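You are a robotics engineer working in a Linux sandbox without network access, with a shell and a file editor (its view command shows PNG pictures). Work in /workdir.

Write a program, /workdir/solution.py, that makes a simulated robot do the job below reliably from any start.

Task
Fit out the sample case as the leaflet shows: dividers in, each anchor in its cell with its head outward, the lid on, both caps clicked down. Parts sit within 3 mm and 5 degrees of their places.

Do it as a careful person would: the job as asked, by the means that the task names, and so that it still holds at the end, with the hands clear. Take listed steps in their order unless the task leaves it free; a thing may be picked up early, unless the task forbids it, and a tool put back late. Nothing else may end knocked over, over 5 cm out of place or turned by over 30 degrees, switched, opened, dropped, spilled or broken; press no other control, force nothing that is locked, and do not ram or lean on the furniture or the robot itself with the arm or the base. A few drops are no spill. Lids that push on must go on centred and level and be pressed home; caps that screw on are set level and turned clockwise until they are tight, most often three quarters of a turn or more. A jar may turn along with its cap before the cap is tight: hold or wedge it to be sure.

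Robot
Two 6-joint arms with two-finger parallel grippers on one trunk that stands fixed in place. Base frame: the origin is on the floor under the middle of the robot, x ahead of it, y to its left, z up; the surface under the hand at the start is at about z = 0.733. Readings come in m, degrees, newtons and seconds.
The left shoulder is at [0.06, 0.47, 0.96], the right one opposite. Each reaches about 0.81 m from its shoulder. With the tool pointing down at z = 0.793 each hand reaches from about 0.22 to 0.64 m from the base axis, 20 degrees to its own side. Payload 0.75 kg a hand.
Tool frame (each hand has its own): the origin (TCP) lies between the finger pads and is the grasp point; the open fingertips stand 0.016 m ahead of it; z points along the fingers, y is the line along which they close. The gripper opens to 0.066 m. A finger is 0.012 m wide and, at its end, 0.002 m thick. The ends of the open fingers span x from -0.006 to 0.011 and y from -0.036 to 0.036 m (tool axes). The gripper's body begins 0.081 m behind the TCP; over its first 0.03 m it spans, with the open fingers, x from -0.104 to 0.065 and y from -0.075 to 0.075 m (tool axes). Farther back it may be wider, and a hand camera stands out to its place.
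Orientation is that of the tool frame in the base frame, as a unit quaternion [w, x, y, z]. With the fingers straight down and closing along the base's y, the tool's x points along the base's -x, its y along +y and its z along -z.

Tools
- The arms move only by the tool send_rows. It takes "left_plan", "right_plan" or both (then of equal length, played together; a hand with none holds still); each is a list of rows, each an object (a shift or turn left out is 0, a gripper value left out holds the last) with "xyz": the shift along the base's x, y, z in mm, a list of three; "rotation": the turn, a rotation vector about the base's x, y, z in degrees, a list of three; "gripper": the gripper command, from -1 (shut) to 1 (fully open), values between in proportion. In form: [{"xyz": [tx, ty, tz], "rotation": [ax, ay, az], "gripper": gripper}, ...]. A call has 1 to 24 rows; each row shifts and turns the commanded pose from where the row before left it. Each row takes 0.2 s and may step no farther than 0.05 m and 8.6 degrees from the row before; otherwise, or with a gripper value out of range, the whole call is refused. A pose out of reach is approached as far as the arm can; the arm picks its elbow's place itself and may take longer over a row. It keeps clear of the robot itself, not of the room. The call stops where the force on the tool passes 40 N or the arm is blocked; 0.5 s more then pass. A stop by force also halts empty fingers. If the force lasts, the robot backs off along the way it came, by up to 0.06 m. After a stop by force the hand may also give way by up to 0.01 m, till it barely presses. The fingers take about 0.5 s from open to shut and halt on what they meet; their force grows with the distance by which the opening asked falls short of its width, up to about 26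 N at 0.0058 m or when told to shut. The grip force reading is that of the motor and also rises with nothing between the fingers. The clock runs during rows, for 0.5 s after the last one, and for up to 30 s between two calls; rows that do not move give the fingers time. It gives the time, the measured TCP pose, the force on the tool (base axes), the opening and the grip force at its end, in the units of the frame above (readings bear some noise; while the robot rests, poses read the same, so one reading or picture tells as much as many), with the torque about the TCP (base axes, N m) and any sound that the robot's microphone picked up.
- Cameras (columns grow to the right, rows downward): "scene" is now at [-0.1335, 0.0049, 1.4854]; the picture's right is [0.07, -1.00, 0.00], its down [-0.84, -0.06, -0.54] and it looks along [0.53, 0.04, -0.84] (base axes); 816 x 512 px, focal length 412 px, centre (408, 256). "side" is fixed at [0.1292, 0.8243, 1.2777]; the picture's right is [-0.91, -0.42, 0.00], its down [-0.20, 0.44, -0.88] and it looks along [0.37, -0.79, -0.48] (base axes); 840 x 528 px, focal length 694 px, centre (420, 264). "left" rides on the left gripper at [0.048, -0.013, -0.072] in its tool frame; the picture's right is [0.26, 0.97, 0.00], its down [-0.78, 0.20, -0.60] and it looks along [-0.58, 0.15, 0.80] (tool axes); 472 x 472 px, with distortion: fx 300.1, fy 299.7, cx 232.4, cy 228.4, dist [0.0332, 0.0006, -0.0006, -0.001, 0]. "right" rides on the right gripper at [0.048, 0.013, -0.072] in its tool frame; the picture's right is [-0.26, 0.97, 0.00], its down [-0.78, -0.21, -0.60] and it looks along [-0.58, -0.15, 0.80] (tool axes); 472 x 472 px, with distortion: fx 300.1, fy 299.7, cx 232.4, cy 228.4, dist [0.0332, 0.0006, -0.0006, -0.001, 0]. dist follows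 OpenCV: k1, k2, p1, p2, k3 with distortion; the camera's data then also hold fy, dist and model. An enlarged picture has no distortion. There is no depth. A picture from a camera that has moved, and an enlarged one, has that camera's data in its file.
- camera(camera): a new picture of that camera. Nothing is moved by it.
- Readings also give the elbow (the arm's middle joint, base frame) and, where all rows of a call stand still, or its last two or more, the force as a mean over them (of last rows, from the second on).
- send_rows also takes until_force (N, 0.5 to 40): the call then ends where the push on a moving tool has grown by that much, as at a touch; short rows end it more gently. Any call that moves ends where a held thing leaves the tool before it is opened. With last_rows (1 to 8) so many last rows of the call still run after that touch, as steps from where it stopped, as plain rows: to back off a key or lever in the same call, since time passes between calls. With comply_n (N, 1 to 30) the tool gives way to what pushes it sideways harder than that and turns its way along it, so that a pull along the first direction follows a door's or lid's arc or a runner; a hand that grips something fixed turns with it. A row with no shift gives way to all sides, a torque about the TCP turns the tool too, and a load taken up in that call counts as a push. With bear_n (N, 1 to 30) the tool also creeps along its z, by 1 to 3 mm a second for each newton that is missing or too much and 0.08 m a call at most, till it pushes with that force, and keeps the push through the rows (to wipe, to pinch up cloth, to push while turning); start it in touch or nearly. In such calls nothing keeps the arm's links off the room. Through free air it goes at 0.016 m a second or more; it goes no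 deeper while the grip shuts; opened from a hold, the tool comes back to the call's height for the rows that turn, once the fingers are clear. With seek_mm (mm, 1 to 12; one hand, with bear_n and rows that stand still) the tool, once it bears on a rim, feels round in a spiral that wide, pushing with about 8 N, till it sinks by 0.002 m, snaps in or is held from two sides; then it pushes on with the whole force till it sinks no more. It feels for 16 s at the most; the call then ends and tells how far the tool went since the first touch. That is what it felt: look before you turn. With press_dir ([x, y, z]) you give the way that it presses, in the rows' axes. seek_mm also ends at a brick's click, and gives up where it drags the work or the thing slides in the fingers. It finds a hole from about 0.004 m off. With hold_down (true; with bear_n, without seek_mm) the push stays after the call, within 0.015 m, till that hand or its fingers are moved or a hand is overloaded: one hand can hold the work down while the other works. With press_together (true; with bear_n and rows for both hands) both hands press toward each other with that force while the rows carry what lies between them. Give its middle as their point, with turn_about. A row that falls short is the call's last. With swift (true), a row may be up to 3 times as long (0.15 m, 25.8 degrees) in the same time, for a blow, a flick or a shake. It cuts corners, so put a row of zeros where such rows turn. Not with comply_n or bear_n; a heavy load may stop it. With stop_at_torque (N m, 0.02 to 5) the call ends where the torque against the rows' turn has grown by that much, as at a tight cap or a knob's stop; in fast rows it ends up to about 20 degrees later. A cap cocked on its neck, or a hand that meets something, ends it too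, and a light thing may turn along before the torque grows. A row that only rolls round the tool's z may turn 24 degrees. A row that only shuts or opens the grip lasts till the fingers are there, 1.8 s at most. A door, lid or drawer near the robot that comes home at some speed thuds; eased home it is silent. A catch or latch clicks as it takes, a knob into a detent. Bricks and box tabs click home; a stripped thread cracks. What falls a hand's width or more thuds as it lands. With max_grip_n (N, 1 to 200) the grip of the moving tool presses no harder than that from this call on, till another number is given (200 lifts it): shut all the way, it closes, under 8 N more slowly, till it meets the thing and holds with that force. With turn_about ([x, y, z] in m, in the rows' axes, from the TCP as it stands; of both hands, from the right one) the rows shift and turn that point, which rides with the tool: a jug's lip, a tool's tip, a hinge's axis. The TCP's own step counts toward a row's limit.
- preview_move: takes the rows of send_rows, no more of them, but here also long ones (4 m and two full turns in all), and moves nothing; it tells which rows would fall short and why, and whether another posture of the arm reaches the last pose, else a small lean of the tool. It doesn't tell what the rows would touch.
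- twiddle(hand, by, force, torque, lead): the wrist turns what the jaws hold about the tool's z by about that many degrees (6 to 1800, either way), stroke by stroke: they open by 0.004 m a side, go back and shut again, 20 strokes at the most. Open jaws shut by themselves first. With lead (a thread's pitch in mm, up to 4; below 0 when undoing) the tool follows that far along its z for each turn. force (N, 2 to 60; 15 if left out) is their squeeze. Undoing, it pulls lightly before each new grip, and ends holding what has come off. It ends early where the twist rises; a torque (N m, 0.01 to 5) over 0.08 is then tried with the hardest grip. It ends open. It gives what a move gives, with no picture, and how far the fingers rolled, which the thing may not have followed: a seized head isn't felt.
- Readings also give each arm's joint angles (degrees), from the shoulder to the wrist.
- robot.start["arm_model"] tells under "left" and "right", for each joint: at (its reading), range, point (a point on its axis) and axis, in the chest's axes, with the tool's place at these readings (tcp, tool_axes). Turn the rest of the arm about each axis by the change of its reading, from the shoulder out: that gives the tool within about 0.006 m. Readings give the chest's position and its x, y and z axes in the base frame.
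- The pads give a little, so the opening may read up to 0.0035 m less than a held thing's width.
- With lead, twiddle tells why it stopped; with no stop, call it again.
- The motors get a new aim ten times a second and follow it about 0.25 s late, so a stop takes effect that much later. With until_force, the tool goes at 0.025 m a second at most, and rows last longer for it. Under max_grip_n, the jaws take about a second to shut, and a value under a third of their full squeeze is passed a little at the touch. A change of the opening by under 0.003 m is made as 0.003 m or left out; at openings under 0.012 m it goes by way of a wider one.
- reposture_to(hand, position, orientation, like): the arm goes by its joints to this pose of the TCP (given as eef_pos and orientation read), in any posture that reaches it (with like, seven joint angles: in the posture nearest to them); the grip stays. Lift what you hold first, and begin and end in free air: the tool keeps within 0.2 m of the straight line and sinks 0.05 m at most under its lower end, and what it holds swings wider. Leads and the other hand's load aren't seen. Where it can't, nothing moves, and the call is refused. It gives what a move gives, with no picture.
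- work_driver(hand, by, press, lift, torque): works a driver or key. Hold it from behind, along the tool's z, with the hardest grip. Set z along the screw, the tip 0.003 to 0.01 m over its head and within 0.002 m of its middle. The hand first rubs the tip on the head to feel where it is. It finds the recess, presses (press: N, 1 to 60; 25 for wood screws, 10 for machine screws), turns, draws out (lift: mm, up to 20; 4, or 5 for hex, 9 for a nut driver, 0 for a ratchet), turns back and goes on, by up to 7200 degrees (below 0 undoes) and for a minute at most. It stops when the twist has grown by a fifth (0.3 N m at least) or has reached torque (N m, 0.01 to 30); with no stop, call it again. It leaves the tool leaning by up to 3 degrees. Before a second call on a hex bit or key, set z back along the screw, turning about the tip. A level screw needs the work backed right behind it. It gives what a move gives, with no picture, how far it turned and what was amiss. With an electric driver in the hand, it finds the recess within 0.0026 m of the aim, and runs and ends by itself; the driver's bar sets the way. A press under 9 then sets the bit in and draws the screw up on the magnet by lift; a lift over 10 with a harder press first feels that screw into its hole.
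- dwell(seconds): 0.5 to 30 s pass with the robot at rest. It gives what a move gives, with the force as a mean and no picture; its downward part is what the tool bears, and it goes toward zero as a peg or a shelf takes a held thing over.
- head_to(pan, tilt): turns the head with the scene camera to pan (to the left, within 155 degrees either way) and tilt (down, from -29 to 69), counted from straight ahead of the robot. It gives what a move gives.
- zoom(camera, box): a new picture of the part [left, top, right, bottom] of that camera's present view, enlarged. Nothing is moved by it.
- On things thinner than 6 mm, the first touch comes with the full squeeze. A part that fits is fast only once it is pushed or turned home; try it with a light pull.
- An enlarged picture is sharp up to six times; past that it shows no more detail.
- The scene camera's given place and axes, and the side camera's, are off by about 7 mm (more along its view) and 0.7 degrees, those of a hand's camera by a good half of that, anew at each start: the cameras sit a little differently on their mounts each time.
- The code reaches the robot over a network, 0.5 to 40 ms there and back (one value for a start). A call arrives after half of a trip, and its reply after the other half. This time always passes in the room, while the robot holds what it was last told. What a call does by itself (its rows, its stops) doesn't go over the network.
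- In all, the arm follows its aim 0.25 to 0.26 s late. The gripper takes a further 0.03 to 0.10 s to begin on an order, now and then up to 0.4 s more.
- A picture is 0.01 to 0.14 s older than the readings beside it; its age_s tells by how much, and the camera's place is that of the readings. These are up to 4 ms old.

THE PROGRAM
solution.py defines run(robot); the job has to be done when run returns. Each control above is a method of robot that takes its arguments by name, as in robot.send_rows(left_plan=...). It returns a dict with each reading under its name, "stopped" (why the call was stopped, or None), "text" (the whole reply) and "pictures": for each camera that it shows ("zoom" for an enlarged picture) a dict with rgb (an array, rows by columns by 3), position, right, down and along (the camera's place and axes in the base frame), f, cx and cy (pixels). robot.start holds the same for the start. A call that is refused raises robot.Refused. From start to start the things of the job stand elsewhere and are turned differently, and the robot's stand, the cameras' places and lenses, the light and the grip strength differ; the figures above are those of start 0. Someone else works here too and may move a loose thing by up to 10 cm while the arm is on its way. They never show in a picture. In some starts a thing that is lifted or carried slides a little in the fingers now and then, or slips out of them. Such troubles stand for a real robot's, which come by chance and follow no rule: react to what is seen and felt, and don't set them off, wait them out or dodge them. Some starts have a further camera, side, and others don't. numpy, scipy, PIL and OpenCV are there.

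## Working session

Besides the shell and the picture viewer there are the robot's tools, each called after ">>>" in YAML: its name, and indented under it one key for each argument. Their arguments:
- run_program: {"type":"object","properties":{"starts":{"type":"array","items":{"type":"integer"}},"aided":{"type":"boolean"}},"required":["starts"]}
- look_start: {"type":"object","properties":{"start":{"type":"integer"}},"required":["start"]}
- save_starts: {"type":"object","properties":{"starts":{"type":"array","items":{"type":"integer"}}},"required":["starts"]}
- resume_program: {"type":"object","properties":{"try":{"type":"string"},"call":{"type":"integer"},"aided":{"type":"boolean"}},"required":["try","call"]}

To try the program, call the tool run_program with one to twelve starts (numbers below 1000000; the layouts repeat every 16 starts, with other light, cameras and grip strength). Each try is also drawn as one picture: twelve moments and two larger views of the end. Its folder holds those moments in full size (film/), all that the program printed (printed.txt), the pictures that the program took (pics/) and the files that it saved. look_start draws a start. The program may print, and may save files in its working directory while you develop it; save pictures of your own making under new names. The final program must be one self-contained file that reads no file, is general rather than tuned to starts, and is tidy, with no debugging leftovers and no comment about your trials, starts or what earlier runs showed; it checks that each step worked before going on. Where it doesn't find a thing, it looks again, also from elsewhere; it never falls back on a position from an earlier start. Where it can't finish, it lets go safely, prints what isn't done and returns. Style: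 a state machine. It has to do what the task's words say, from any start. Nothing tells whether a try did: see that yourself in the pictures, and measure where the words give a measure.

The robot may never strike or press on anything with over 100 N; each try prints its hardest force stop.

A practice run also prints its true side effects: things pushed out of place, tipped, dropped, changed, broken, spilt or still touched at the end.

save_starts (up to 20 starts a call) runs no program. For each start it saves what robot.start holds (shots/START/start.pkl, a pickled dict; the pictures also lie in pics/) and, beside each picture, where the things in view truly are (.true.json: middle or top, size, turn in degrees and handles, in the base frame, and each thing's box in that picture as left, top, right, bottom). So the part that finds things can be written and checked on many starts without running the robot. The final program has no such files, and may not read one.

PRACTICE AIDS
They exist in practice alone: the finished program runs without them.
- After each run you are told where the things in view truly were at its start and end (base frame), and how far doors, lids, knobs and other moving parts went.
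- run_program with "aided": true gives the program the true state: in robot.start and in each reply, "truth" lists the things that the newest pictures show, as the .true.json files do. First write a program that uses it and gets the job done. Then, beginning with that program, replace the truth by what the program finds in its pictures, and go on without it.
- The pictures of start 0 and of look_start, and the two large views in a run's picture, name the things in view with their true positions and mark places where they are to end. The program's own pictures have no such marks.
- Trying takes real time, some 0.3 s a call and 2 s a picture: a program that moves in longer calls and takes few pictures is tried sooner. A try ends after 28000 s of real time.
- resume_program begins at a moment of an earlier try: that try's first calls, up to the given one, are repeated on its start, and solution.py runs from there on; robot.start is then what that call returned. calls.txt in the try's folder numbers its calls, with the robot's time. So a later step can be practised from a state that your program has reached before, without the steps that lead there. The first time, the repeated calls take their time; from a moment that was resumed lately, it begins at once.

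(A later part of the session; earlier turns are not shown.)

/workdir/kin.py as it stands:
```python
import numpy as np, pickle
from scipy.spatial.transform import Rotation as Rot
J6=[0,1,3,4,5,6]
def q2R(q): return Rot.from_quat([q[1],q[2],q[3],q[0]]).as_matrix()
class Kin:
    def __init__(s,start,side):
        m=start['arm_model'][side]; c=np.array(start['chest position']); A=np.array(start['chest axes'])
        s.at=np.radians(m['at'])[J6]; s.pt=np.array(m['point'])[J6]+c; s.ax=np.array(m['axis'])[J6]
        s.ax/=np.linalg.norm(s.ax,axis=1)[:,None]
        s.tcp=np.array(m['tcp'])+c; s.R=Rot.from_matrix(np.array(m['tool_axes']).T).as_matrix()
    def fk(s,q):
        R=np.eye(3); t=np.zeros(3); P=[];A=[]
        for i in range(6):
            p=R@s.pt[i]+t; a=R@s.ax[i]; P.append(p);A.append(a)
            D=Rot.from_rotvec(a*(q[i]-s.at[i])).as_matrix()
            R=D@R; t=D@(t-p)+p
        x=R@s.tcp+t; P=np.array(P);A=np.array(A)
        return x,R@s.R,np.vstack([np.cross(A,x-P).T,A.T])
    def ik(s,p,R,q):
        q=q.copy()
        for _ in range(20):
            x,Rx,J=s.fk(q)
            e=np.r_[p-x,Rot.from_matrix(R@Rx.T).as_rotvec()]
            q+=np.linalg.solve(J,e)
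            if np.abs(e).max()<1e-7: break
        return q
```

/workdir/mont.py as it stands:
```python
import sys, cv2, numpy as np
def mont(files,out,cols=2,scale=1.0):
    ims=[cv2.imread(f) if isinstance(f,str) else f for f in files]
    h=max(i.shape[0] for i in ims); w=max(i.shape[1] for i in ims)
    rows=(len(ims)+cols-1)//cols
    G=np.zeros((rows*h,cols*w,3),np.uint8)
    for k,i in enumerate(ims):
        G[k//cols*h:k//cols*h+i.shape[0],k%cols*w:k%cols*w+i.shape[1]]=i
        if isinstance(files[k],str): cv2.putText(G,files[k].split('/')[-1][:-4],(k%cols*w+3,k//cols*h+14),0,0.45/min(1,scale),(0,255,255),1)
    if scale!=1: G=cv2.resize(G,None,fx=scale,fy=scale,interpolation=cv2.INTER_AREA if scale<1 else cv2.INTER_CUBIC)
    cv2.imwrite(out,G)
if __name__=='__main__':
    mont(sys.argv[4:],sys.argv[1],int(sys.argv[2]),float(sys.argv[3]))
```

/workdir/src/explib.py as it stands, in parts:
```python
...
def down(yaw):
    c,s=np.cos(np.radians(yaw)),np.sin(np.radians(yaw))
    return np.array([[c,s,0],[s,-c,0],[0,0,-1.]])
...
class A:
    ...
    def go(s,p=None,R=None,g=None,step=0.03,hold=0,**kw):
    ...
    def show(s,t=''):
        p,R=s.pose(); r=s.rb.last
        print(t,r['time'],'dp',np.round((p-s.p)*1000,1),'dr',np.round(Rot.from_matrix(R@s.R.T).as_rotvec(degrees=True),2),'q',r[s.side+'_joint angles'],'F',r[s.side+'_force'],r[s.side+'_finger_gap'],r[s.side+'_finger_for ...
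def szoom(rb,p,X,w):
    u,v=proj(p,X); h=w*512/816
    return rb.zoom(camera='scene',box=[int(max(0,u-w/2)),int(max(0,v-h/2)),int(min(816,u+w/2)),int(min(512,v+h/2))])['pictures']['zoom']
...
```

View /workdir/tmp/a.png

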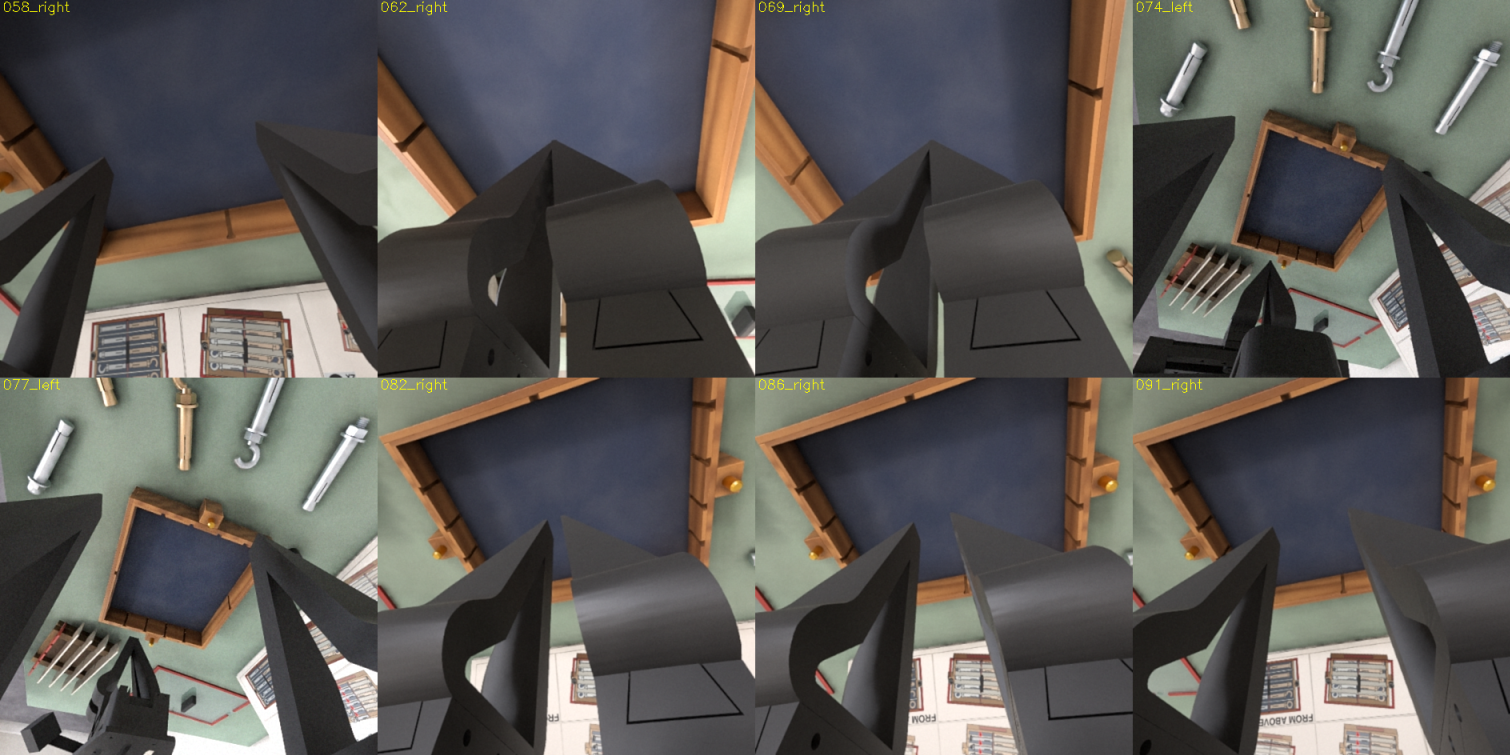

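View /workdir/tmp/b.png

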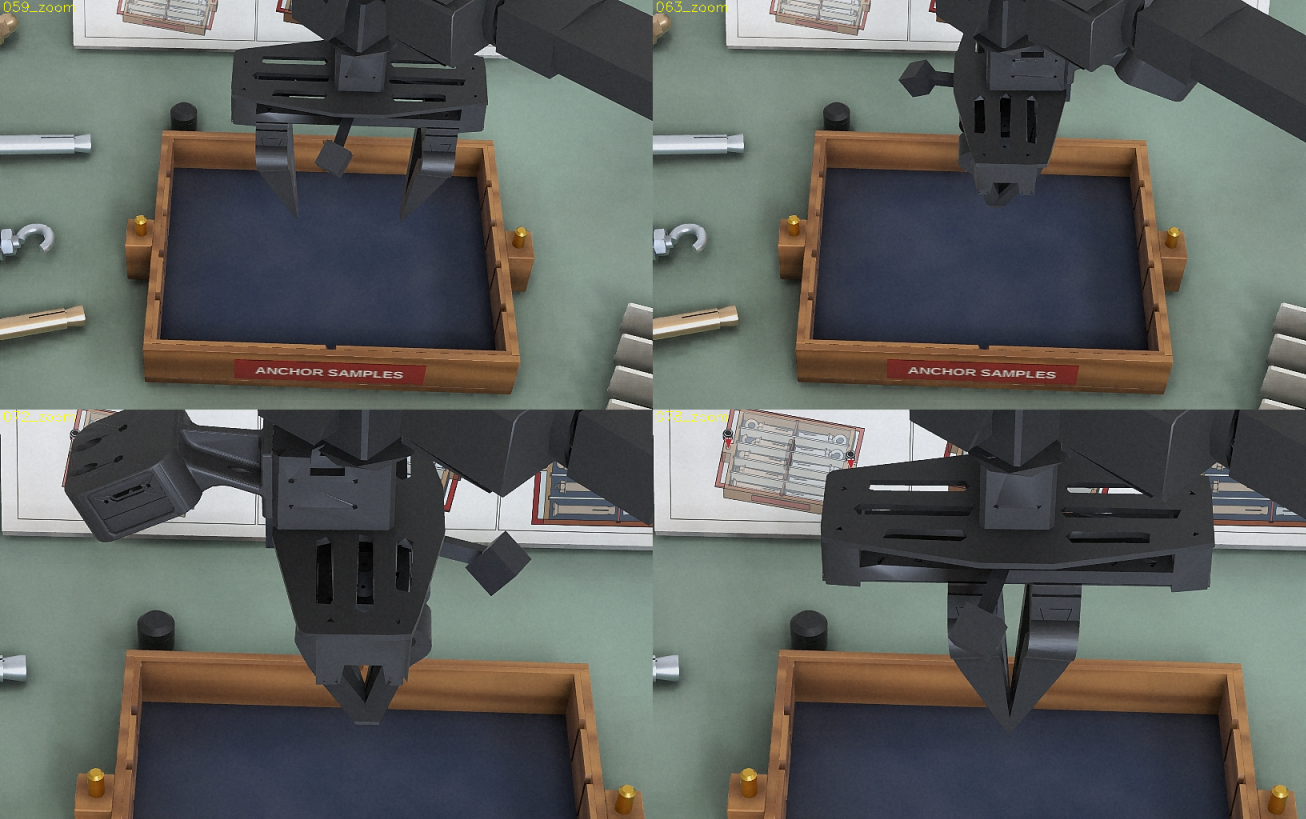

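```bash
cd /workdir; cat src/explib.py kin.py > solution.py; cat >> solution.py <<'EOF'
def main(rb):
    L,R=A(rb,'left'),A(rb,'right')
    L.R=down(180);R.R=down(180)
    K=Kin(rb.start,'right')
    L.go([0.3,0.45,1.0],down(180))
    R.go([0.47,-0.07,0.86],down(180)); rb.dwell(seconds=1)
    rb.tag='grip'
    for i in range(8): R.go(g=0.3*(i%2))
    rb.tag='griphold'
    for i in range(8): R.go(g=0.3*(i%2),hold=4)
    rb.tag='tiny'
    for i in range(8): R.go(R.p+[0,0,1e-5*(-1)**i])
    rb.tag='tinyhold'
    for i in range(8): R.go(R.p+[0,0,1e-4*(-1)**i],hold=4)
    rb.tag='zero'
    for i in range(4): R.go(hold=2)
    q=K.ik(R.p,R.R,np.radians(rb.last['right_joint angles'])[J6])
    for j,st in enumerate([0.15,0.25,0.25,0.15,0.15,0.15]):
        rb.tag='j%d'%j
        for sg in [1]*6+[-1]*12+[1]*6:
            q[j]+=np.radians(st*sg); p,Rm,_=K.fk(q); R.go(p,Rm,hold=2)
EOF
```

```text
(no output)
```

>>> run_program:
  starts: [0]
  aided: true

```text
start 0: the program ran to its end; ended at 216 s after 183 calls; force stops 0; side effects: none; picture: runs/004_start0/film.png
truly, at the start (base frame, m): wooden sample case middle [0.49, -0.068, 0.758], turned -92.0 degrees; red cross divider middle [0.301, -0.331, 0.756], turned -108.0 degrees; white long divider middle [0.326, -0.339, 0.756], turned -108.0 degrees; white long divider middle [0.35, -0.347, 0.756], turned -108.0 degrees; white long divider middle [0.375, -0.355, 0.756], turned -108.0 degrees; white long divider middle [0.4, -0.363, 0.756], turned -108.0 degrees; gold countersunk anchor middle [0.51, 0.314, 0.742], turned 81.0 degrees; gold stud anchor middle [0.335, 0.171, 0.743], turned 117.0 degrees; gold dome anchor middle [0.705, 0.206, 0.743], turned -52.0 degrees; gold hook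 anchor middle [0.431, 0.142, 0.744], turned 107.0 degrees; gold eye anchor middle [0.298, 0.288, 0.744], turned 82.0 degrees; silver countersunk anchor middle [0.401, 0.326, 0.742], turned -91.0 degrees; silver stud anchor middle [0.6, 0.149, 0.743], turned 95.0 degrees; silver dome anchor middle [0.299, 0.05, 0.743], turned -111.0 degrees; silver hook anchor middle [0.503, 0.166, 0.744], turned -87.0 degrees; silver eye anchor middle [0.45, 0.301, 0.744], turned 87.0 degrees
truly, at the end (base frame, m): wooden sample case middle [0.49, -0.068, 0.758], turned -92.0 degrees; red cross divider middle [0.301, -0.331, 0.756], turned -108.0 degrees; white long divider middle [0.326, -0.339, 0.756], turned -108.0 degrees; white long divider middle [0.35, -0.347, 0.756], turned -108.0 degrees; white long divider middle [0.375, -0.355, 0.756], turned -108.0 degrees; white long divider middle [0.4, -0.363, 0.756], turned -108.0 degrees; gold countersunk anchor middle [0.51, 0.314, 0.742], turned 81.0 degrees; gold stud anchor middle [0.335, 0.171, 0.743], turned 117.0 degrees; gold dome anchor middle [0.705, 0.206, 0.743], turned -52.0 degrees; gold hook anchor middle [0.431, 0.142, 0.744], turned 107.0 degrees; gold eye anchor middle [0.298, 0.288, 0.744], turned 82.0 degrees; silver countersunk anchor middle [0.401, 0.326, 0.742], turned -91.0 degrees; silver stud anchor middle [0.6, 0.149, 0.743], turned 95.0 degrees; silver dome anchor middle [0.299, 0.05, 0.743], turned -111.0 degrees; silver hook anchor middle [0.503, 0.166, 0.744], turned -87.0 degrees; silver eye anchor middle [0.45, 0.301, 0.744], turned 87.0 degrees
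```

```bash
cd /workdir; cat > tmp/an1.py <<'EOF'
import sys; sys.path.insert(0,'.')
from kin import *
import cv2
np.set_printoptions(precision=2,suppress=True,linewidth=200,floatmode='fixed',sign=' ')
log=pickle.load(open('runs/004_start0/log.pkl','rb'))
K=Kin(log[0][2],'right'); cmd=None; D=[]
for i,(n,k,o) in enumerate(log):
    if 'cmd' in o and o['cmd'][0]=='right': cmd=o['cmd']
    if cmd is None or 'right_eef_pos' not in o: continue
    qr=np.radians(o['right_joint angles'])[J6]
    qc=K.ik(cmd[1],cmd[2],qr); q=K.ik(np.array(o['right_eef_pos']),q2R(o['right_orientation']),qr)
    D.append(np.r_[np.degrees(qc),np.degrees(qr),o['right_force'],o['right_wrist_torque'],(o['right_eef_pos']-cmd[1])*1000])
D=np.array(D)
from plot import plot
plot('tmp/a.png',[('q%d'%j,[D[:,j],D[:,6+j]]) for j in range(6)]+[('F rad tan z',[(D[:,12]+D[:,13])*.707,(D[:,12]-D[:,13])*.707,D[:,14]]),('T',[(D[:,15]+D[:,16])*.707,(D[:,15]-D[:,16])*.707,D[:,17]]),('dp',[(D[:,18]+D[:,19])*.707,(D[:,18]-D[:,19])*.707,D[:,20]])])
EOF
cat > plot.py <<'EOF'
import cv2, numpy as np
COL=[(200,0,0),(0,0,220),(0,150,0),(160,0,160),(0,140,200),(90,90,90)]
def plot(out,panels,W=1400,H=140,x=None):
    G=np.full((H*len(panels),W,3),255,np.uint8)
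    for k,(t,ys) in enumerate(panels):
        lo=min(np.nanmin(y) for y in ys); hi=max(np.nanmax(y) for y in ys)+1e-9
        Y=lambda v:int(k*H+H-8-(v-lo)/(hi-lo)*(H-16))
        st=10**np.floor(np.log10((hi-lo)/2)); st*=1 if (hi-lo)/st<6 else (2 if (hi-lo)/st<12 else 5)
        for v in np.arange(np.ceil(lo/st)*st,hi,st):
            cv2.line(G,(50,Y(v)),(W,Y(v)),(225,225,225),1); cv2.putText(G,'%g'%round(v,4),(2,Y(v)+4),0,0.38,(0,0,0))
        cv2.line(G,(0,k*H),(W,k*H),(0,0,0),1); cv2.putText(G,t,(60,k*H+14),0,0.5,(0,0,0))
        for c,y in zip(COL,ys):
            xs=np.arange(len(y)) if x is None else np.asarray(x)
            P=[(int(55+(a-xs.min())/(np.ptp(xs)+1e-9)*(W-65)),Y(v)) for a,v in zip(xs,y) if np.isfinite(v)]
            cv2.polylines(G,[np.array(P)],False,c,1,cv2.LINE_AA)
            for p in P: cv2.circle(G,p,2,c,-1)
    cv2.imwrite(out,G)
EOF
python3 tmp/an1.py
```

```text
(no output)
```

View /workdir/tmp/a.png

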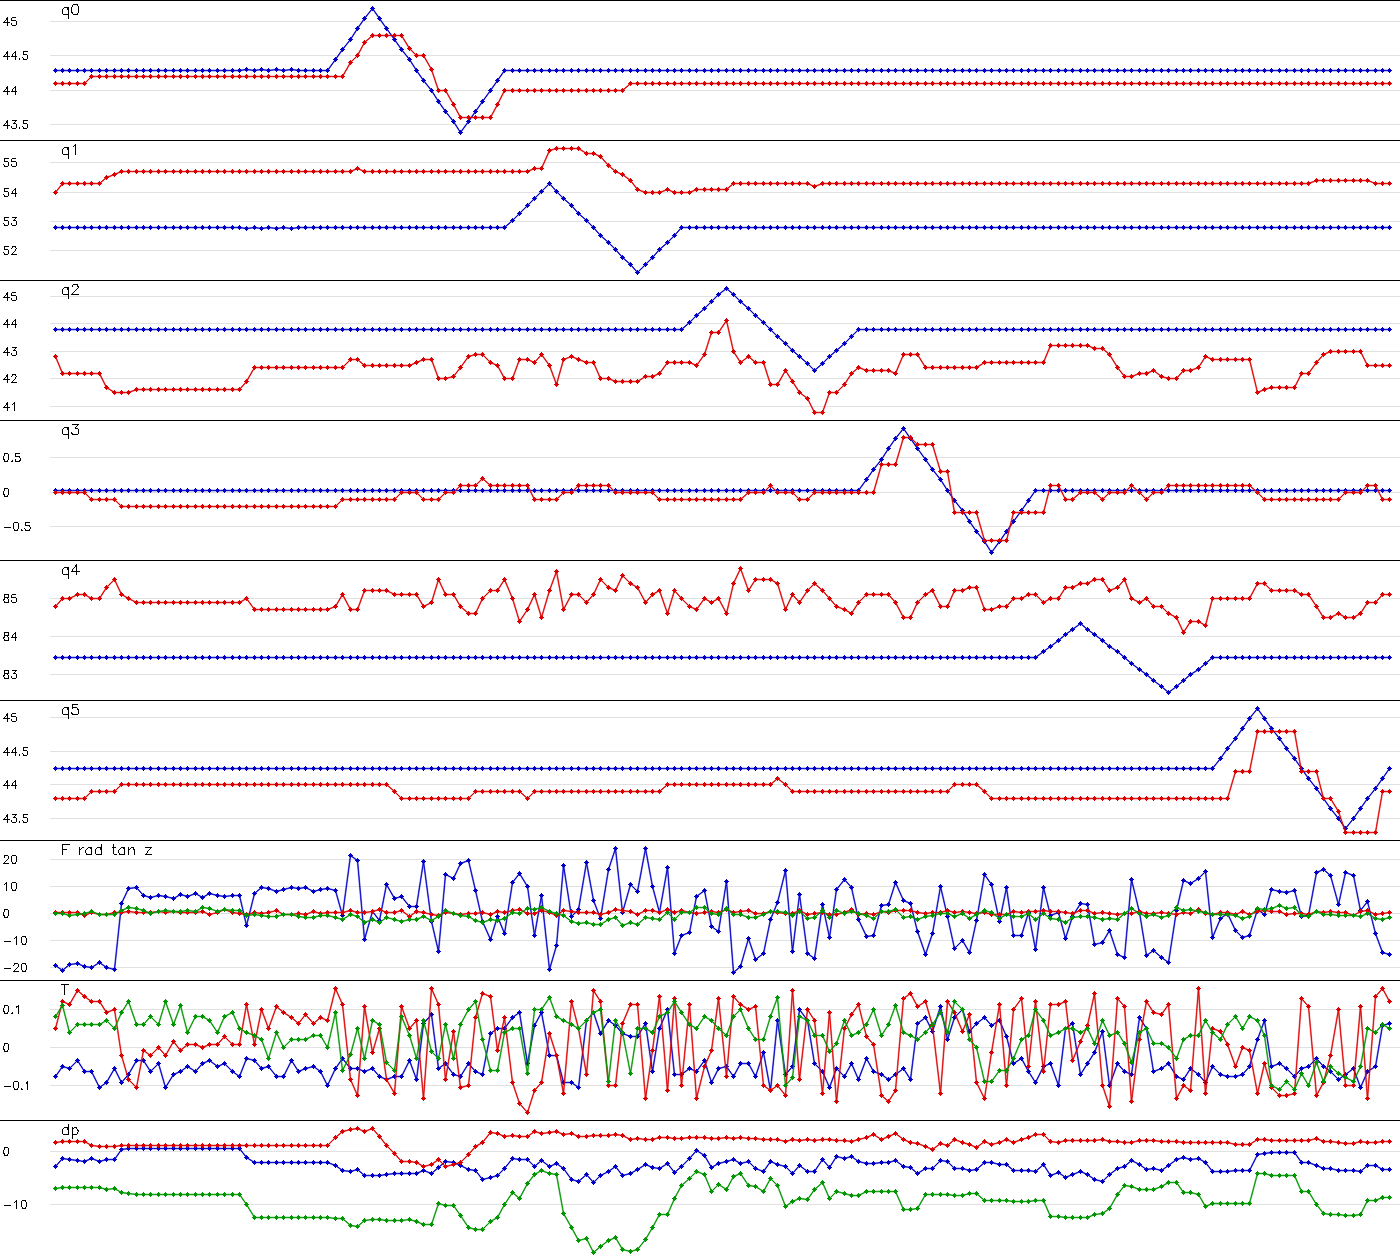

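```bash
cd /workdir; cat > tmp/an2.py <<'EOF'
import sys; sys.path.insert(0,'.')
from kin import *
np.set_printoptions(precision=2,suppress=True,linewidth=200,floatmode='fixed',sign=' ')
log=pickle.load(open('runs/004_start0/log.pkl','rb'))
K=Kin(log[0][2],'right'); cmd=None; D=[]
B=np.array([[.716,.698,0],[-.698,.716,0],[0,0,1]])
for i,(n,k,o) in enumerate(log):
    if 'cmd' in o and o['cmd'][0]=='right': cmd=o['cmd']
    if cmd is None or 'right_eef_pos' not in o: continue
    qr=np.radians(o['right_joint angles'])[J6]
    x,R,J=K.fk(qr)
    dr=B@Rot.from_matrix(q2R(o['right_orientation'])@R.T).as_rotvec(degrees=True); dp=B@(o['right_eef_pos']-x)*1000
    D.append(np.r_[dr,dp,B@o['right_force'],B@o['right_wrist_torque'],np.degrees(qr)])
    if i<14 or 27<i<33 or i>164: print(i,o['time'],o['right_orientation'],o['right_eef_pos'],o['right_joint angles'],dr,(B@o['right_force'])[[0,2]],round((B@o['right_wrist_torque'])[1],2),o['chest position'])
D=np.array(D); print(D[:,:6].std(0))
tg=D[:,14]+D[:,6]/17*0.5
for lag in (0,1,2):
    print(lag,np.array([np.corrcoef(tg[40:85],D[40-lag:85-lag,c])[0,1] for c in range(12)]),np.array([np.corrcoef(np.diff(tg)[39:],D[40-lag:len(D)-lag,c])[0,1] for c in range(12)]))
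print(np.diff(tg[40:]).std(),tg[112:].std())
EOF
python3 tmp/an2.py
```

```text
2 5.3 [-0.01, -0.003, 1.0, -0.01] [0.4693, -0.0731, 0.8531] [44.1, 54.0, 0.0, 42.8, 0.0, 84.8, 43.8] [ 0.01  0.05  0.09] [-19.30  -0.20] -0.05 [0.0, -0.0001, 0.96]
3 6.9 [-0.009, -0.003, 1.0, -0.009] [0.4705, -0.0723, 0.8533] [44.1, 54.3, 0.0, 42.2, 0.0, 85.0, 43.8] [ 0.01 -0.01  0.09] [-20.92  -0.20] -0.12 [0.0, -0.0001, 0.96]
4 7.8 [-0.009, -0.003, 1.0, -0.009] [0.4704, -0.0725, 0.8533] [44.1, 54.3, 0.0, 42.2, 0.0, 85.0, 43.8] [ 0.01 -0.01  0.09] [-18.73  -0.70] -0.11 [0.0, -0.0001, 0.96]
5 8.8 [-0.01, -0.003, 1.0, -0.01] [0.4702, -0.0726, 0.8533] [44.1, 54.3, 0.0, 42.2, 0.0, 85.1, 43.8] [ 0.01  0.05  0.09] [-18.59  -0.30] -0.15 [0.0, -0.0001, 0.96]
6 9.7 [-0.01, -0.003, 1.0, -0.01] [0.4701, -0.0727, 0.8533] [44.1, 54.3, 0.0, 42.2, 0.0, 85.1, 43.8] [ 0.01  0.05  0.09] [-19.66  -0.10] -0.14 [0.0, -0.0001, 0.96]
7 10.7 [-0.008, -0.003, 1.0, -0.009] [0.47, -0.0718, 0.8533] [44.2, 54.3, 0.0, 42.2, -0.1, 85.0, 43.9] [ 0.03 -0.10  0.08] [-20.07   0.70] -0.12 [0.0, -0.0001, 0.96]
8 11.4 [-0.009, -0.003, 1.0, -0.009] [0.4695, -0.072, 0.8532] [44.2, 54.3, 0.0, 42.2, -0.1, 85.0, 43.9] [ 0.11 -0.01  0.08] [-18.32  -0.60] -0.12 [0.0, -0.0001, 0.96]
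9 12.3 [-0.009, -0.003, 1.0, -0.01] [0.4698, -0.0717, 0.8529] [44.2, 54.5, 0.0, 41.7, -0.1, 85.3, 43.9] [ 0.03  0.07  0.08] [-20.01  -0.60] -0.09 [0.0, -0.0001, 0.96]
10 13.1 [-0.01, -0.003, 1.0, -0.01] [0.4697, -0.0718, 0.8531] [44.2, 54.6, 0.0, 41.5, -0.1, 85.5, 43.9] [ 0.11  0.05  0.08] [-20.57  -0.50] -0.1 [0.0, -0.0001, 0.96]
11 14.0 [-0.007, -0.002, 1.0, -0.009] [0.4712, -0.0706, 0.8524] [44.2, 54.7, 0.0, 41.5, -0.2, 85.1, 44.0] [ 0.05  0.02  0.05] [ 3.47  1.20] 0.02 [0.0, -0.0001, 0.96]
12 15.8 [-0.007, -0.002, 1.0, -0.009] [0.4713, -0.0705, 0.8522] [44.2, 54.7, 0.0, 41.5, -0.2, 85.0, 44.0] [ 0.05  0.12  0.05] [ 9.27  2.10] 0.08 [0.0, -0.0001, 0.96]
13 17.5 [-0.006, -0.002, 1.0, -0.009] [0.4713, -0.0704, 0.852] [44.2, 54.7, 0.0, 41.6, -0.2, 84.9, 44.0] [-0.03  0.04  0.05] [ 9.55  1.80] 0.11 [0.0, -0.0001, 0.96]
28 35.5 [-0.009, -0.002, 1.0, -0.01] [0.4701, -0.0716, 0.8502] [44.2, 54.7, 0.0, 41.9, -0.2, 85.0, 44.0] [ 0.13 -0.03  0.05] [-4.39 -0.80] -0.11 [0.0, -0.0001, 0.96]
29 37.1 [-0.01, -0.002, 1.0, -0.012] [0.4694, -0.0723, 0.8476] [44.2, 54.7, 0.0, 42.4, -0.2, 84.7, 44.0] [ 0.04  0.01  0.05] [ 7.36 -0.50] -0.01 [0.0, -0.0001, 0.96]
30 38.6 [-0.01, -0.002, 1.0, -0.012] [0.4694, -0.0723, 0.8477] [44.2, 54.7, 0.0, 42.4, -0.2, 84.7, 44.0] [ 0.04  0.01  0.05] [ 9.40 -0.80] -0.1 [0.0, -0.0001, 0.96]
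31 40.2 [-0.01, -0.002, 1.0, -0.012] [0.4694, -0.0723, 0.8477] [44.2, 54.7, 0.0, 42.4, -0.2, 84.7, 44.0] [ 0.04  0.01  0.05] [ 9.12 -1.20] -0.05 [0.0, -0.0001, 0.96]
32 41.7 [-0.01, -0.002, 1.0, -0.012] [0.4694, -0.0723, 0.8477] [44.2, 54.7, 0.0, 42.4, -0.2, 84.7, 44.0] [ 0.04  0.01  0.05] [ 8.00 -1.00] -0.11 [0.0, -0.0001, 0.96]
165 195.5 [-0.007, 0.007, 1.0, -0.009] [0.4713, -0.072, 0.856] [44.1, 54.3, 0.0, 41.5, 0.0, 85.4, 44.8] [-0.14  0.12 -0.06] [ 1.35  1.70] 0.12 [0.0, -0.0001, 0.96]
166 196.6 [-0.007, 0.007, 1.0, -0.008] [0.4715, -0.0719, 0.856] [44.1, 54.3, 0.0, 41.6, -0.1, 85.4, 44.8] [ 0.04 -0.06 -0.07] [-0.27  1.40] 0.04 [0.0, -0.0001, 0.96]
167 197.8 [-0.006, 0.006, 1.0, -0.007] [0.4715, -0.0716, 0.8556] [44.1, 54.3, 0.0, 41.7, -0.1, 85.2, 44.8] [ 0.04 -0.12  0.05] [ 8.99  1.80] 0.11 [0.0, -0.0001, 0.96]
168 198.9 [-0.006, 0.006, 1.0, -0.007] [0.4715, -0.0716, 0.8556] [44.1, 54.3, 0.0, 41.7, -0.1, 85.2, 44.8] [ 0.04 -0.12  0.05] [ 7.93  2.80] 0.13 [0.0, -0.0001, 0.96]
169 200.1 [-0.006, 0.006, 1.0, -0.007] [0.4715, -0.0716, 0.8556] [44.1, 54.3, 0.0, 41.7, -0.1, 85.2, 44.8] [ 0.04 -0.12  0.05] [ 7.63  1.80] 0.13 [0.0, -0.0001, 0.96]
170 201.2 [-0.006, 0.006, 1.0, -0.008] [0.4715, -0.0716, 0.8556] [44.1, 54.3, 0.0, 41.7, -0.1, 85.2, 44.8] [-0.04 -0.04  0.05] [ 8.55  2.30] 0.12 [0.0, -0.0001, 0.96]
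171 202.4 [-0.01, 0.002, 1.0, -0.01] [0.4702, -0.0729, 0.8526] [44.1, 54.3, 0.0, 42.2, -0.1, 85.1, 44.2] [ 0.11  0.05 -0.10] [-1.34 -0.90] -0.13 [0.0, -0.0001, 0.96]
172 203.5 [-0.01, 0.002, 1.0, -0.01] [0.4702, -0.0729, 0.8526] [44.1, 54.3, 0.0, 42.2, -0.1, 85.1, 44.2] [ 0.11  0.05 -0.10] [-0.92 -1.20] -0.11 [0.0, -0.0001, 0.96]
173 204.7 [-0.011, 0.002, 1.0, -0.011] [0.47, -0.0736, 0.85] [44.1, 54.4, 0.0, 42.6, -0.1, 84.8, 44.2] [ 0.11  0.01 -0.10] [ 15.14   0.70] 0.13 [0.0, -0.0001, 0.96]
174 205.8 [-0.01, -0.003, 1.0, -0.012] [0.4692, -0.0736, 0.8484] [44.1, 54.4, 0.0, 42.9, -0.1, 84.5, 43.8] [-0.06  0.01  0.08] [16.34 -0.60] 0.09 [0.0, -0.0001, 0.96]
175 206.9 [-0.01, -0.003, 1.0, -0.011] [0.4692, -0.0736, 0.8481] [44.1, 54.4, 0.0, 43.0, -0.1, 84.5, 43.8] [ 0.02 -0.17  0.08] [14.08 -0.60] 0.02 [0.0, -0.0001, 0.96]
176 208.1 [-0.011, -0.004, 1.0, -0.012] [0.4688, -0.0738, 0.8481] [44.1, 54.4, 0.0, 43.0, -0.1, 84.6, 43.6] [ 0.01 -0.11 -0.01] [ 3.26 -0.70] -0.1 [0.0, -0.0001, 0.96]
177 209.2 [-0.012, -0.006, 1.0, -0.011] [0.4687, -0.0736, 0.848] [44.1, 54.4, 0.0, 43.0, 0.0, 84.5, 43.3] [ 0.07 -0.01 -0.07] [15.07 -0.70] 0.1 [0.0, -0.0001, 0.96]
178 210.4 [-0.012, -0.006, 1.0, -0.011] [0.4687, -0.0736, 0.848] [44.1, 54.4, 0.0, 43.0, 0.0, 84.5, 43.3] [ 0.07 -0.01 -0.07] [14.13 -0.80] 0.1 [0.0, -0.0001, 0.96]
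179 211.5 [-0.012, -0.006, 1.0, -0.012] [0.4688, -0.074, 0.8481] [44.1, 54.4, 0.0, 43.0, 0.0, 84.6, 43.3] [-0.01 -0.03 -0.07] [ 0.93 -1.20] -0.11 [0.0, -0.0001, 0.96]
180 212.7 [-0.011, -0.006, 1.0, -0.01] [0.4694, -0.073, 0.8508] [44.1, 54.4, 0.0, 42.5, 0.1, 84.9, 43.3] [-0.02 -0.07 -0.06] [ 4.40  0.10] 0.13 [0.0, -0.0001, 0.96]
181 213.8 [-0.011, -0.006, 1.0, -0.01] [0.4694, -0.073, 0.8508] [44.1, 54.3, 0.0, 42.5, 0.1, 84.9, 43.3] [-0.02  0.03 -0.06] [-7.57 -1.80] -0.13 [0.0, -0.0001, 0.96]
182 215.0 [-0.011, -0.002, 1.0, -0.012] [0.4691, -0.0737, 0.8514] [44.1, 54.3, 0.0, 42.5, -0.1, 85.1, 43.9] [ 0.02 -0.01  0.06] [-14.56  -2.20] -0.15 [0.0, -0.0001, 0.96]
183 216.1 [-0.011, -0.002, 1.0, -0.012] [0.4691, -0.0737, 0.8514] [44.1, 54.3, 0.0, 42.5, -0.1, 85.1, 43.9] [ 0.02 -0.01  0.06] [-15.34  -1.40] -0.12 [0.0, -0.0001, 0.96]
[ 0.05  0.06  0.05  0.19  0.32  0.24]
0 [-0.30 -0.10  0.11  0.01 -0.15 -0.04  0.72 -0.19  0.18 -0.06  0.52  0.07] [-0.04 -0.18  0.06  0.23 -0.07  0.06  0.67 -0.14  0.33 -0.02  0.56 -0.10]
1 [-0.05  0.05  0.12 -0.06  0.04 -0.27  0.17  0.25  0.06 -0.36  0.13 -0.02] [ 0.07  0.05  0.06 -0.04  0.03 -0.05 -0.27  0.16 -0.02 -0.10 -0.21 -0.00]
2 [ 0.18  0.14  0.26 -0.05  0.25 -0.01 -0.12  0.11  0.05 -0.55 -0.20 -0.02] [ 0.05  0.09  0.09 -0.02  0.04  0.08 -0.17  0.05  0.00 -0.11 -0.08  0.00]
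0.5154380755058223 0.5147493956524479
```

```bash
cd /workdir; cat src/explib.py kin.py > solution.py; cat >> solution.py <<'EOF'
def main(rb):
    L,R=A(rb,'left'),A(rb,'right')
    L.R=down(180);R.R=down(180)
    L.go([0.3,0.45,1.0],down(180))
    for P in ([0.47,-0.07,0.86],[0.40,-0.35,0.86]):
        P=np.array(P); rad=P-[0.06,-0.47,0]; rad[2]=0; rad/=np.linalg.norm(rad)
        R.go(P,down(180)); rb.dwell(seconds=1)
        for i in range(16): R.go(R=down(180+3*(i%2)),hold=0)
        for i in range(16): R.go(R=down(180+3*(i%2)),hold=6)
        for i in range(16): R.go(P+[0,0,0.02*(i%2)],down(180),hold=3,step=0.005)
        R.go(P-rad*0.01); R.go(P)
        for i in range(30): R.go(R.p+rad*0.0002,hold=2)
EOF
```

```text
(no output)
```

>>> run_program:
  starts: [0]
  aided: true

```text
start 0: the program ran to its end; ended at 237 s after 165 calls; force stops 0; side effects: none; picture: runs/005_start0/film.png
truly, at the start (base frame, m): wooden sample case middle [0.49, -0.068, 0.758], turned -92.0 degrees; red cross divider middle [0.301, -0.331, 0.756], turned -108.0 degrees; white long divider middle [0.326, -0.339, 0.756], turned -108.0 degrees; white long divider middle [0.35, -0.347, 0.756], turned -108.0 degrees; white long divider middle [0.375, -0.355, 0.756], turned -108.0 degrees; white long divider middle [0.4, -0.363, 0.756], turned -108.0 degrees; gold countersunk anchor middle [0.51, 0.314, 0.742], turned 81.0 degrees; gold stud anchor middle [0.335, 0.171, 0.743], turned 117.0 degrees; gold dome anchor middle [0.705, 0.206, 0.743], turned -52.0 degrees; gold hook anchor middle [0.431, 0.142, 0.744], turned 107.0 degrees; gold eye anchor middle [0.298, 0.288, 0.744], turned 82.0 degrees; silver countersunk anchor middle [0.401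, 0.326, 0.742], turned -91.0 degrees; silver stud anchor middle [0.6, 0.149, 0.743], turned 95.0 degrees; silver dome anchor middle [0.299, 0.05, 0.743], turned -111.0 degrees; silver hook anchor middle [0.503, 0.166, 0.744], turned -87.0 degrees; silver eye anchor middle [0.45, 0.301, 0.744], turned 87.0 degrees
truly, at the end (base frame, m): wooden sample case middle [0.49, -0.068, 0.758], turned -92.0 degrees; red cross divider middle [0.301, -0.331, 0.756], turned -108.0 degrees; white long divider middle [0.326, -0.339, 0.756], turned -108.0 degrees; white long divider middle [0.35, -0.347, 0.756], turned -108.0 degrees; white long divider middle [0.375, -0.355, 0.756], turned -108.0 degrees; white long divider middle [0.4, -0.363, 0.756], turned -108.0 degrees; gold countersunk anchor middle [0.51, 0.314, 0.742], turned 81.0 degrees; gold stud anchor middle [0.335, 0.171, 0.743], turned 117.0 degrees; gold dome anchor middle [0.705, 0.206, 0.743], turned -52.0 degrees; gold hook anchor middle [0.431, 0.142, 0.744], turned 107.0 degrees; gold eye anchor middle [0.298, 0.288, 0.744], turned 82.0 degrees; silver countersunk anchor middle [0.401, 0.326, 0.742], turned -91.0 degrees; silver stud anchor middle [0.6, 0.149, 0.743], turned 95.0 degrees; silver dome anchor middle [0.299, 0.05, 0.743], turned -111.0 degrees; silver hook anchor middle [0.503, 0.166, 0.744], turned -87.0 degrees; silver eye anchor middle [0.45, 0.301, 0.744], turned 87.0 degrees
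```

```bash
cd /workdir; cat > tmp/an1.py <<'EOF'
import sys; sys.path.insert(0,'.')
from kin import *
import cv2
log=pickle.load(open(sys.argv[1]+'/log.pkl','rb'))
K=Kin(log[0][2],'right'); cmd=None; D=[]
for i,(n,k,o) in enumerate(log):
    if 'cmd' in o and o['cmd'][0]=='right': cmd=o['cmd']
    if cmd is None or 'right_eef_pos' not in o: continue
    qr=np.radians(o['right_joint angles'])[J6]
    qc=K.ik(cmd[1],cmd[2],qr); a=qc[0]; B=np.array([[np.cos(a),np.sin(a),0],[-np.sin(a),np.cos(a),0],[0,0,1]])
    D.append(np.r_[np.degrees(qr-qc),B@o['right_force'],B@o['right_wrist_torque'],B@(o['right_eef_pos']-cmd[1])*1000])
D=np.array(D)
from plot import plot
plot('tmp/a.png',[('q0 q3 q5',[D[:,0],D[:,3],D[:,5]]),('q1 q2 q4',[D[:,1],D[:,2],D[:,4]]),('F rad tan z',D[:,6:9].T),('dp rad tan',D[:,12:14].T),('dz',[D[:,14]])],H=170)
EOF
python3 tmp/an1.py runs/005_start0
```

```text
(no output)
```

View /workdir/tmp/a.png

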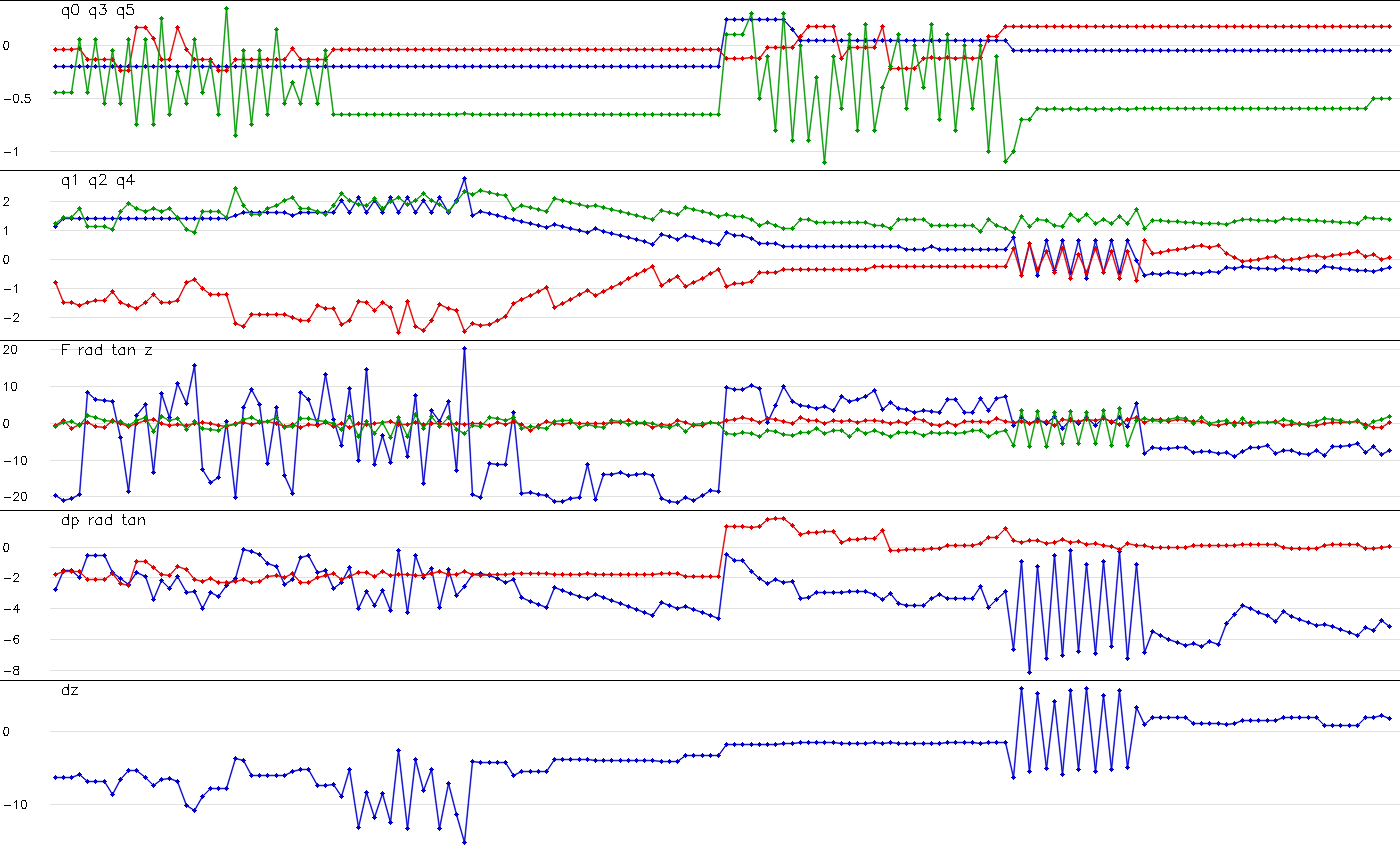

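```bash
cd /workdir; cat src/explib.py kin.py > solution.py; cat >> solution.py <<'EOF'
def tilt(R,deg): return R@Rot.from_rotvec([0,deg,0],degrees=True).as_matrix()
def main(rb):
    L,R=A(rb,'left'),A(rb,'right')
    L.R=down(180);R.R=down(180)
    L.go([0.3,0.45,1.0],down(180))
    rb.head_to(pan=0,tilt=50)
    sp=rb.camera(camera='scene')['pictures']['scene']
    def tr():
        r=rb.camera(camera='scene'); print([(t['centre'],t['yaw'],t['tilt']) for t in r['truth'] if 'case' in t['name']])
    # profile views of the gripper, square on to the head camera
    P=np.array([0.40,-0.12,0.98]); v=P-sp['position']; v/=np.linalg.norm(v)
    z=np.array([0,1.0,0]); z-=v*(z@v); z/=np.linalg.norm(z)
    R.go(P+[0,0.08,0],down(180))
    Rm=np.array([-v,np.cross(z,-v),z]).T
    R.go(P+[0,0.08,0],Rm,g=-0.5); R.show('prof'); szoom(rb,sp,P,200); szoom(rb,sp,P+[0,0.07,0],90)
    Rm=np.array([np.cross(v,z),v,z]).T
    R.go(R=Rm); R.show('prof'); szoom(rb,sp,P,220); szoom(rb,sp,P+[0,0.07,0],90)
    R.go([0.44,-0.068,0.9],down(180),g=-1)
    R.go([0.44,-0.068,0.80]); R.show()
    R.go([0.44,-0.068,0.775],step=0.005); R.show(); szoom(rb,sp,R.p,140)
    for i in range(6):
        R.go(R.p+[-0.02,0,0],step=0.005); R.show('pull'); tr()
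    szoom(rb,sp,R.p,200)
    R.go(R.p+[0.01,0,0],step=0.005);R.go(R.p+[0,0,0.15]);R.go([0.3,-0.4,1.0])
EOF
```

```text
(no output)
```

>>> run_program:
  starts: [0]
  aided: true

```text
start 0: the program ran to its end; ended at 35 s after 30 calls; force stops 0; side effects: none; picture: runs/006_start0/film.png
truly, at the start (base frame, m): wooden sample case middle [0.49, -0.068, 0.758], turned -92.0 degrees; red cross divider middle [0.301, -0.331, 0.756], turned -108.0 degrees; white long divider middle [0.326, -0.339, 0.756], turned -108.0 degrees; white long divider middle [0.35, -0.347, 0.756], turned -108.0 degrees; white long divider middle [0.375, -0.355, 0.756], turned -108.0 degrees; white long divider middle [0.4, -0.363, 0.756], turned -108.0 degrees; gold countersunk anchor middle [0.51, 0.314, 0.742], turned 81.0 degrees; gold stud anchor middle [0.335, 0.171, 0.743], turned 117.0 degrees; gold dome anchor middle [0.705, 0.206, 0.743], turned -52.0 degrees; gold hook anchor middle [0.431, 0.142, 0.744], turned 107.0 degrees; gold eye anchor middle [0.298, 0.288, 0.744], turned 82.0 degrees; silver countersunk anchor middle [0.401, 0.326, 0.742], turned -91.0 degrees; silver stud anchor middle [0.6, 0.149, 0.743], turned 95.0 degrees; silver dome anchor middle [0.299, 0.05, 0.743], turned -111.0 degrees; silver hook anchor middle [0.503, 0.166, 0.744], turned -87.0 degrees; silver eye anchor middle [0.45, 0.301, 0.744], turned 87.0 degrees
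truly, at the end (base frame, m): wooden sample case middle [0.409, -0.071, 0.758], turned -94.0 degrees; red cross divider middle [0.301, -0.331, 0.756], turned -108.0 degrees; white long divider middle [0.326, -0.339, 0.756], turned -108.0 degrees; white long divider middle [0.35, -0.347, 0.756], turned -108.0 degrees; white long divider middle [0.375, -0.355, 0.756], turned -108.0 degrees; white long divider middle [0.4, -0.363, 0.756], turned -108.0 degrees; gold countersunk anchor middle [0.51, 0.314, 0.742], turned 81.0 degrees; gold stud anchor middle [0.335, 0.171, 0.743], turned 117.0 degrees; gold dome anchor middle [0.705, 0.206, 0.743], turned -52.0 degrees; gold hook anchor middle [0.431, 0.142, 0.744], turned 107.0 degrees; gold eye anchor middle [0.298, 0.288, 0.744], turned 82.0 degrees; silver countersunk anchor middle [0.401, 0.326, 0.742], turned -91.0 degrees; silver stud anchor middle [0.6, 0.149, 0.743], turned 95.0 degrees; silver dome anchor middle [0.299, 0.05, 0.743], turned -111.0 degrees; silver hook anchor middle [0.503, 0.166, 0.744], turned -87.0 degrees; silver eye anchor middle [0.45, 0.301, 0.744], turned 87.0 degrees
```

```bash
cd /workdir; cut -c1-300 runs/006_start0/printed.txt | sed 's/  */ /g'; python3 mont.py tmp/a.png 2 0.8 runs/006_start0/pics/*zoom.png
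```

```text
prof 9.2 dp [ 2.2 -0.1 0.7] dr [-1.16 0.13 0.09] q [36.1, 23.7, 0.0, 109.0, 116.2, 54.3, -4.3] F [1.4, 0.9, 3.9] 0.017 0.0
prof 12.3 dp [ 2.2 -0.5 -1.8] dr [-1.1 0.21 -0.02] q [36.1, 24.0, 0.0, 109.2, 116.7, 54.4, 85.2] F [-1.3, -0.5, 2.3] 0.017 0.0
 18.1 dp [-1.1 -2.1 1. ] dr [-0.46 0.69 0. ] q [46.5, 51.2, 0.0, 58.5, 0.3, 71.1, 46.3] F [1.8, 1.8, 3.2] 0.0 20.6
 19.8 dp [-1. -1.9 1.3] dr [-0.46 0.8 0. ] q [46.5, 53.7, 0.0, 58.6, 0.3, 68.7, 46.3] F [-1.9, -1.6, 2.0] 0.0 20.6
pull 21.4 dp [ -2.5 -6.6 -13.7] dr [-1.49 1.72 0.23] q [47.8, 52.2, 0.0, 64.7, 0.3, 65.4, 47.3] F [11.1, 11.9, -5.5] 0.0 20.3
[([0.49, -0.068, 0.758], -92.0, 0)]
pull 23.0 dp [ 7. -9.8 -10.9] dr [-1.15 1.03 -0.23] q [48.5, 49.5, 0.0, 69.5, 0.0, 62.5, 48.8] F [12.2, 9.9, -4.9] 0.0 20.0
[([0.485, -0.069, 0.758], -92.0, 0)]
pull 24.6 dp [ 7.1 -10.2 -8.7] dr [-1.26 0.8 -0.34] q [50.2, 46.8, 0.0, 74.5, -0.1, 60.2, 50.6] F [11.5, 9.8, -3.2] 0.0 20.5
[([0.466, -0.07, 0.758], -93.0, 0)]
pull 26.2 dp [ 8.8 -9.9 -6.4] dr [-1.15 0.69 -0.57] q [51.8, 44.5, 0.0, 78.6, -0.2, 58.3, 52.5] F [11.0, 8.7, -2.1] 0.0 20.9
[([0.449, -0.071, 0.758], -93.0, 0)]
pull 27.8 dp [ 9.2 -10. -5.3] dr [-1.15 0.57 -0.57] q [53.7, 42.3, 0.0, 82.7, -0.2, 56.3, 54.4] F [10.7, 8.4, -1.4] 0.0 21.1
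[([0.429, -0.071, 0.758], -94.0, 0)]
pull 29.4 dp [11.5 -9.2 -4. ] dr [-1.03 0.46 -0.57] q [55.4, 40.5, 0.0, 86.0, -0.2, 54.5, 56.2] F [9.9, 7.8, -1.2] 0.0 20.3
[([0.412, -0.071, 0.758], -94.0, 0)]



 
```

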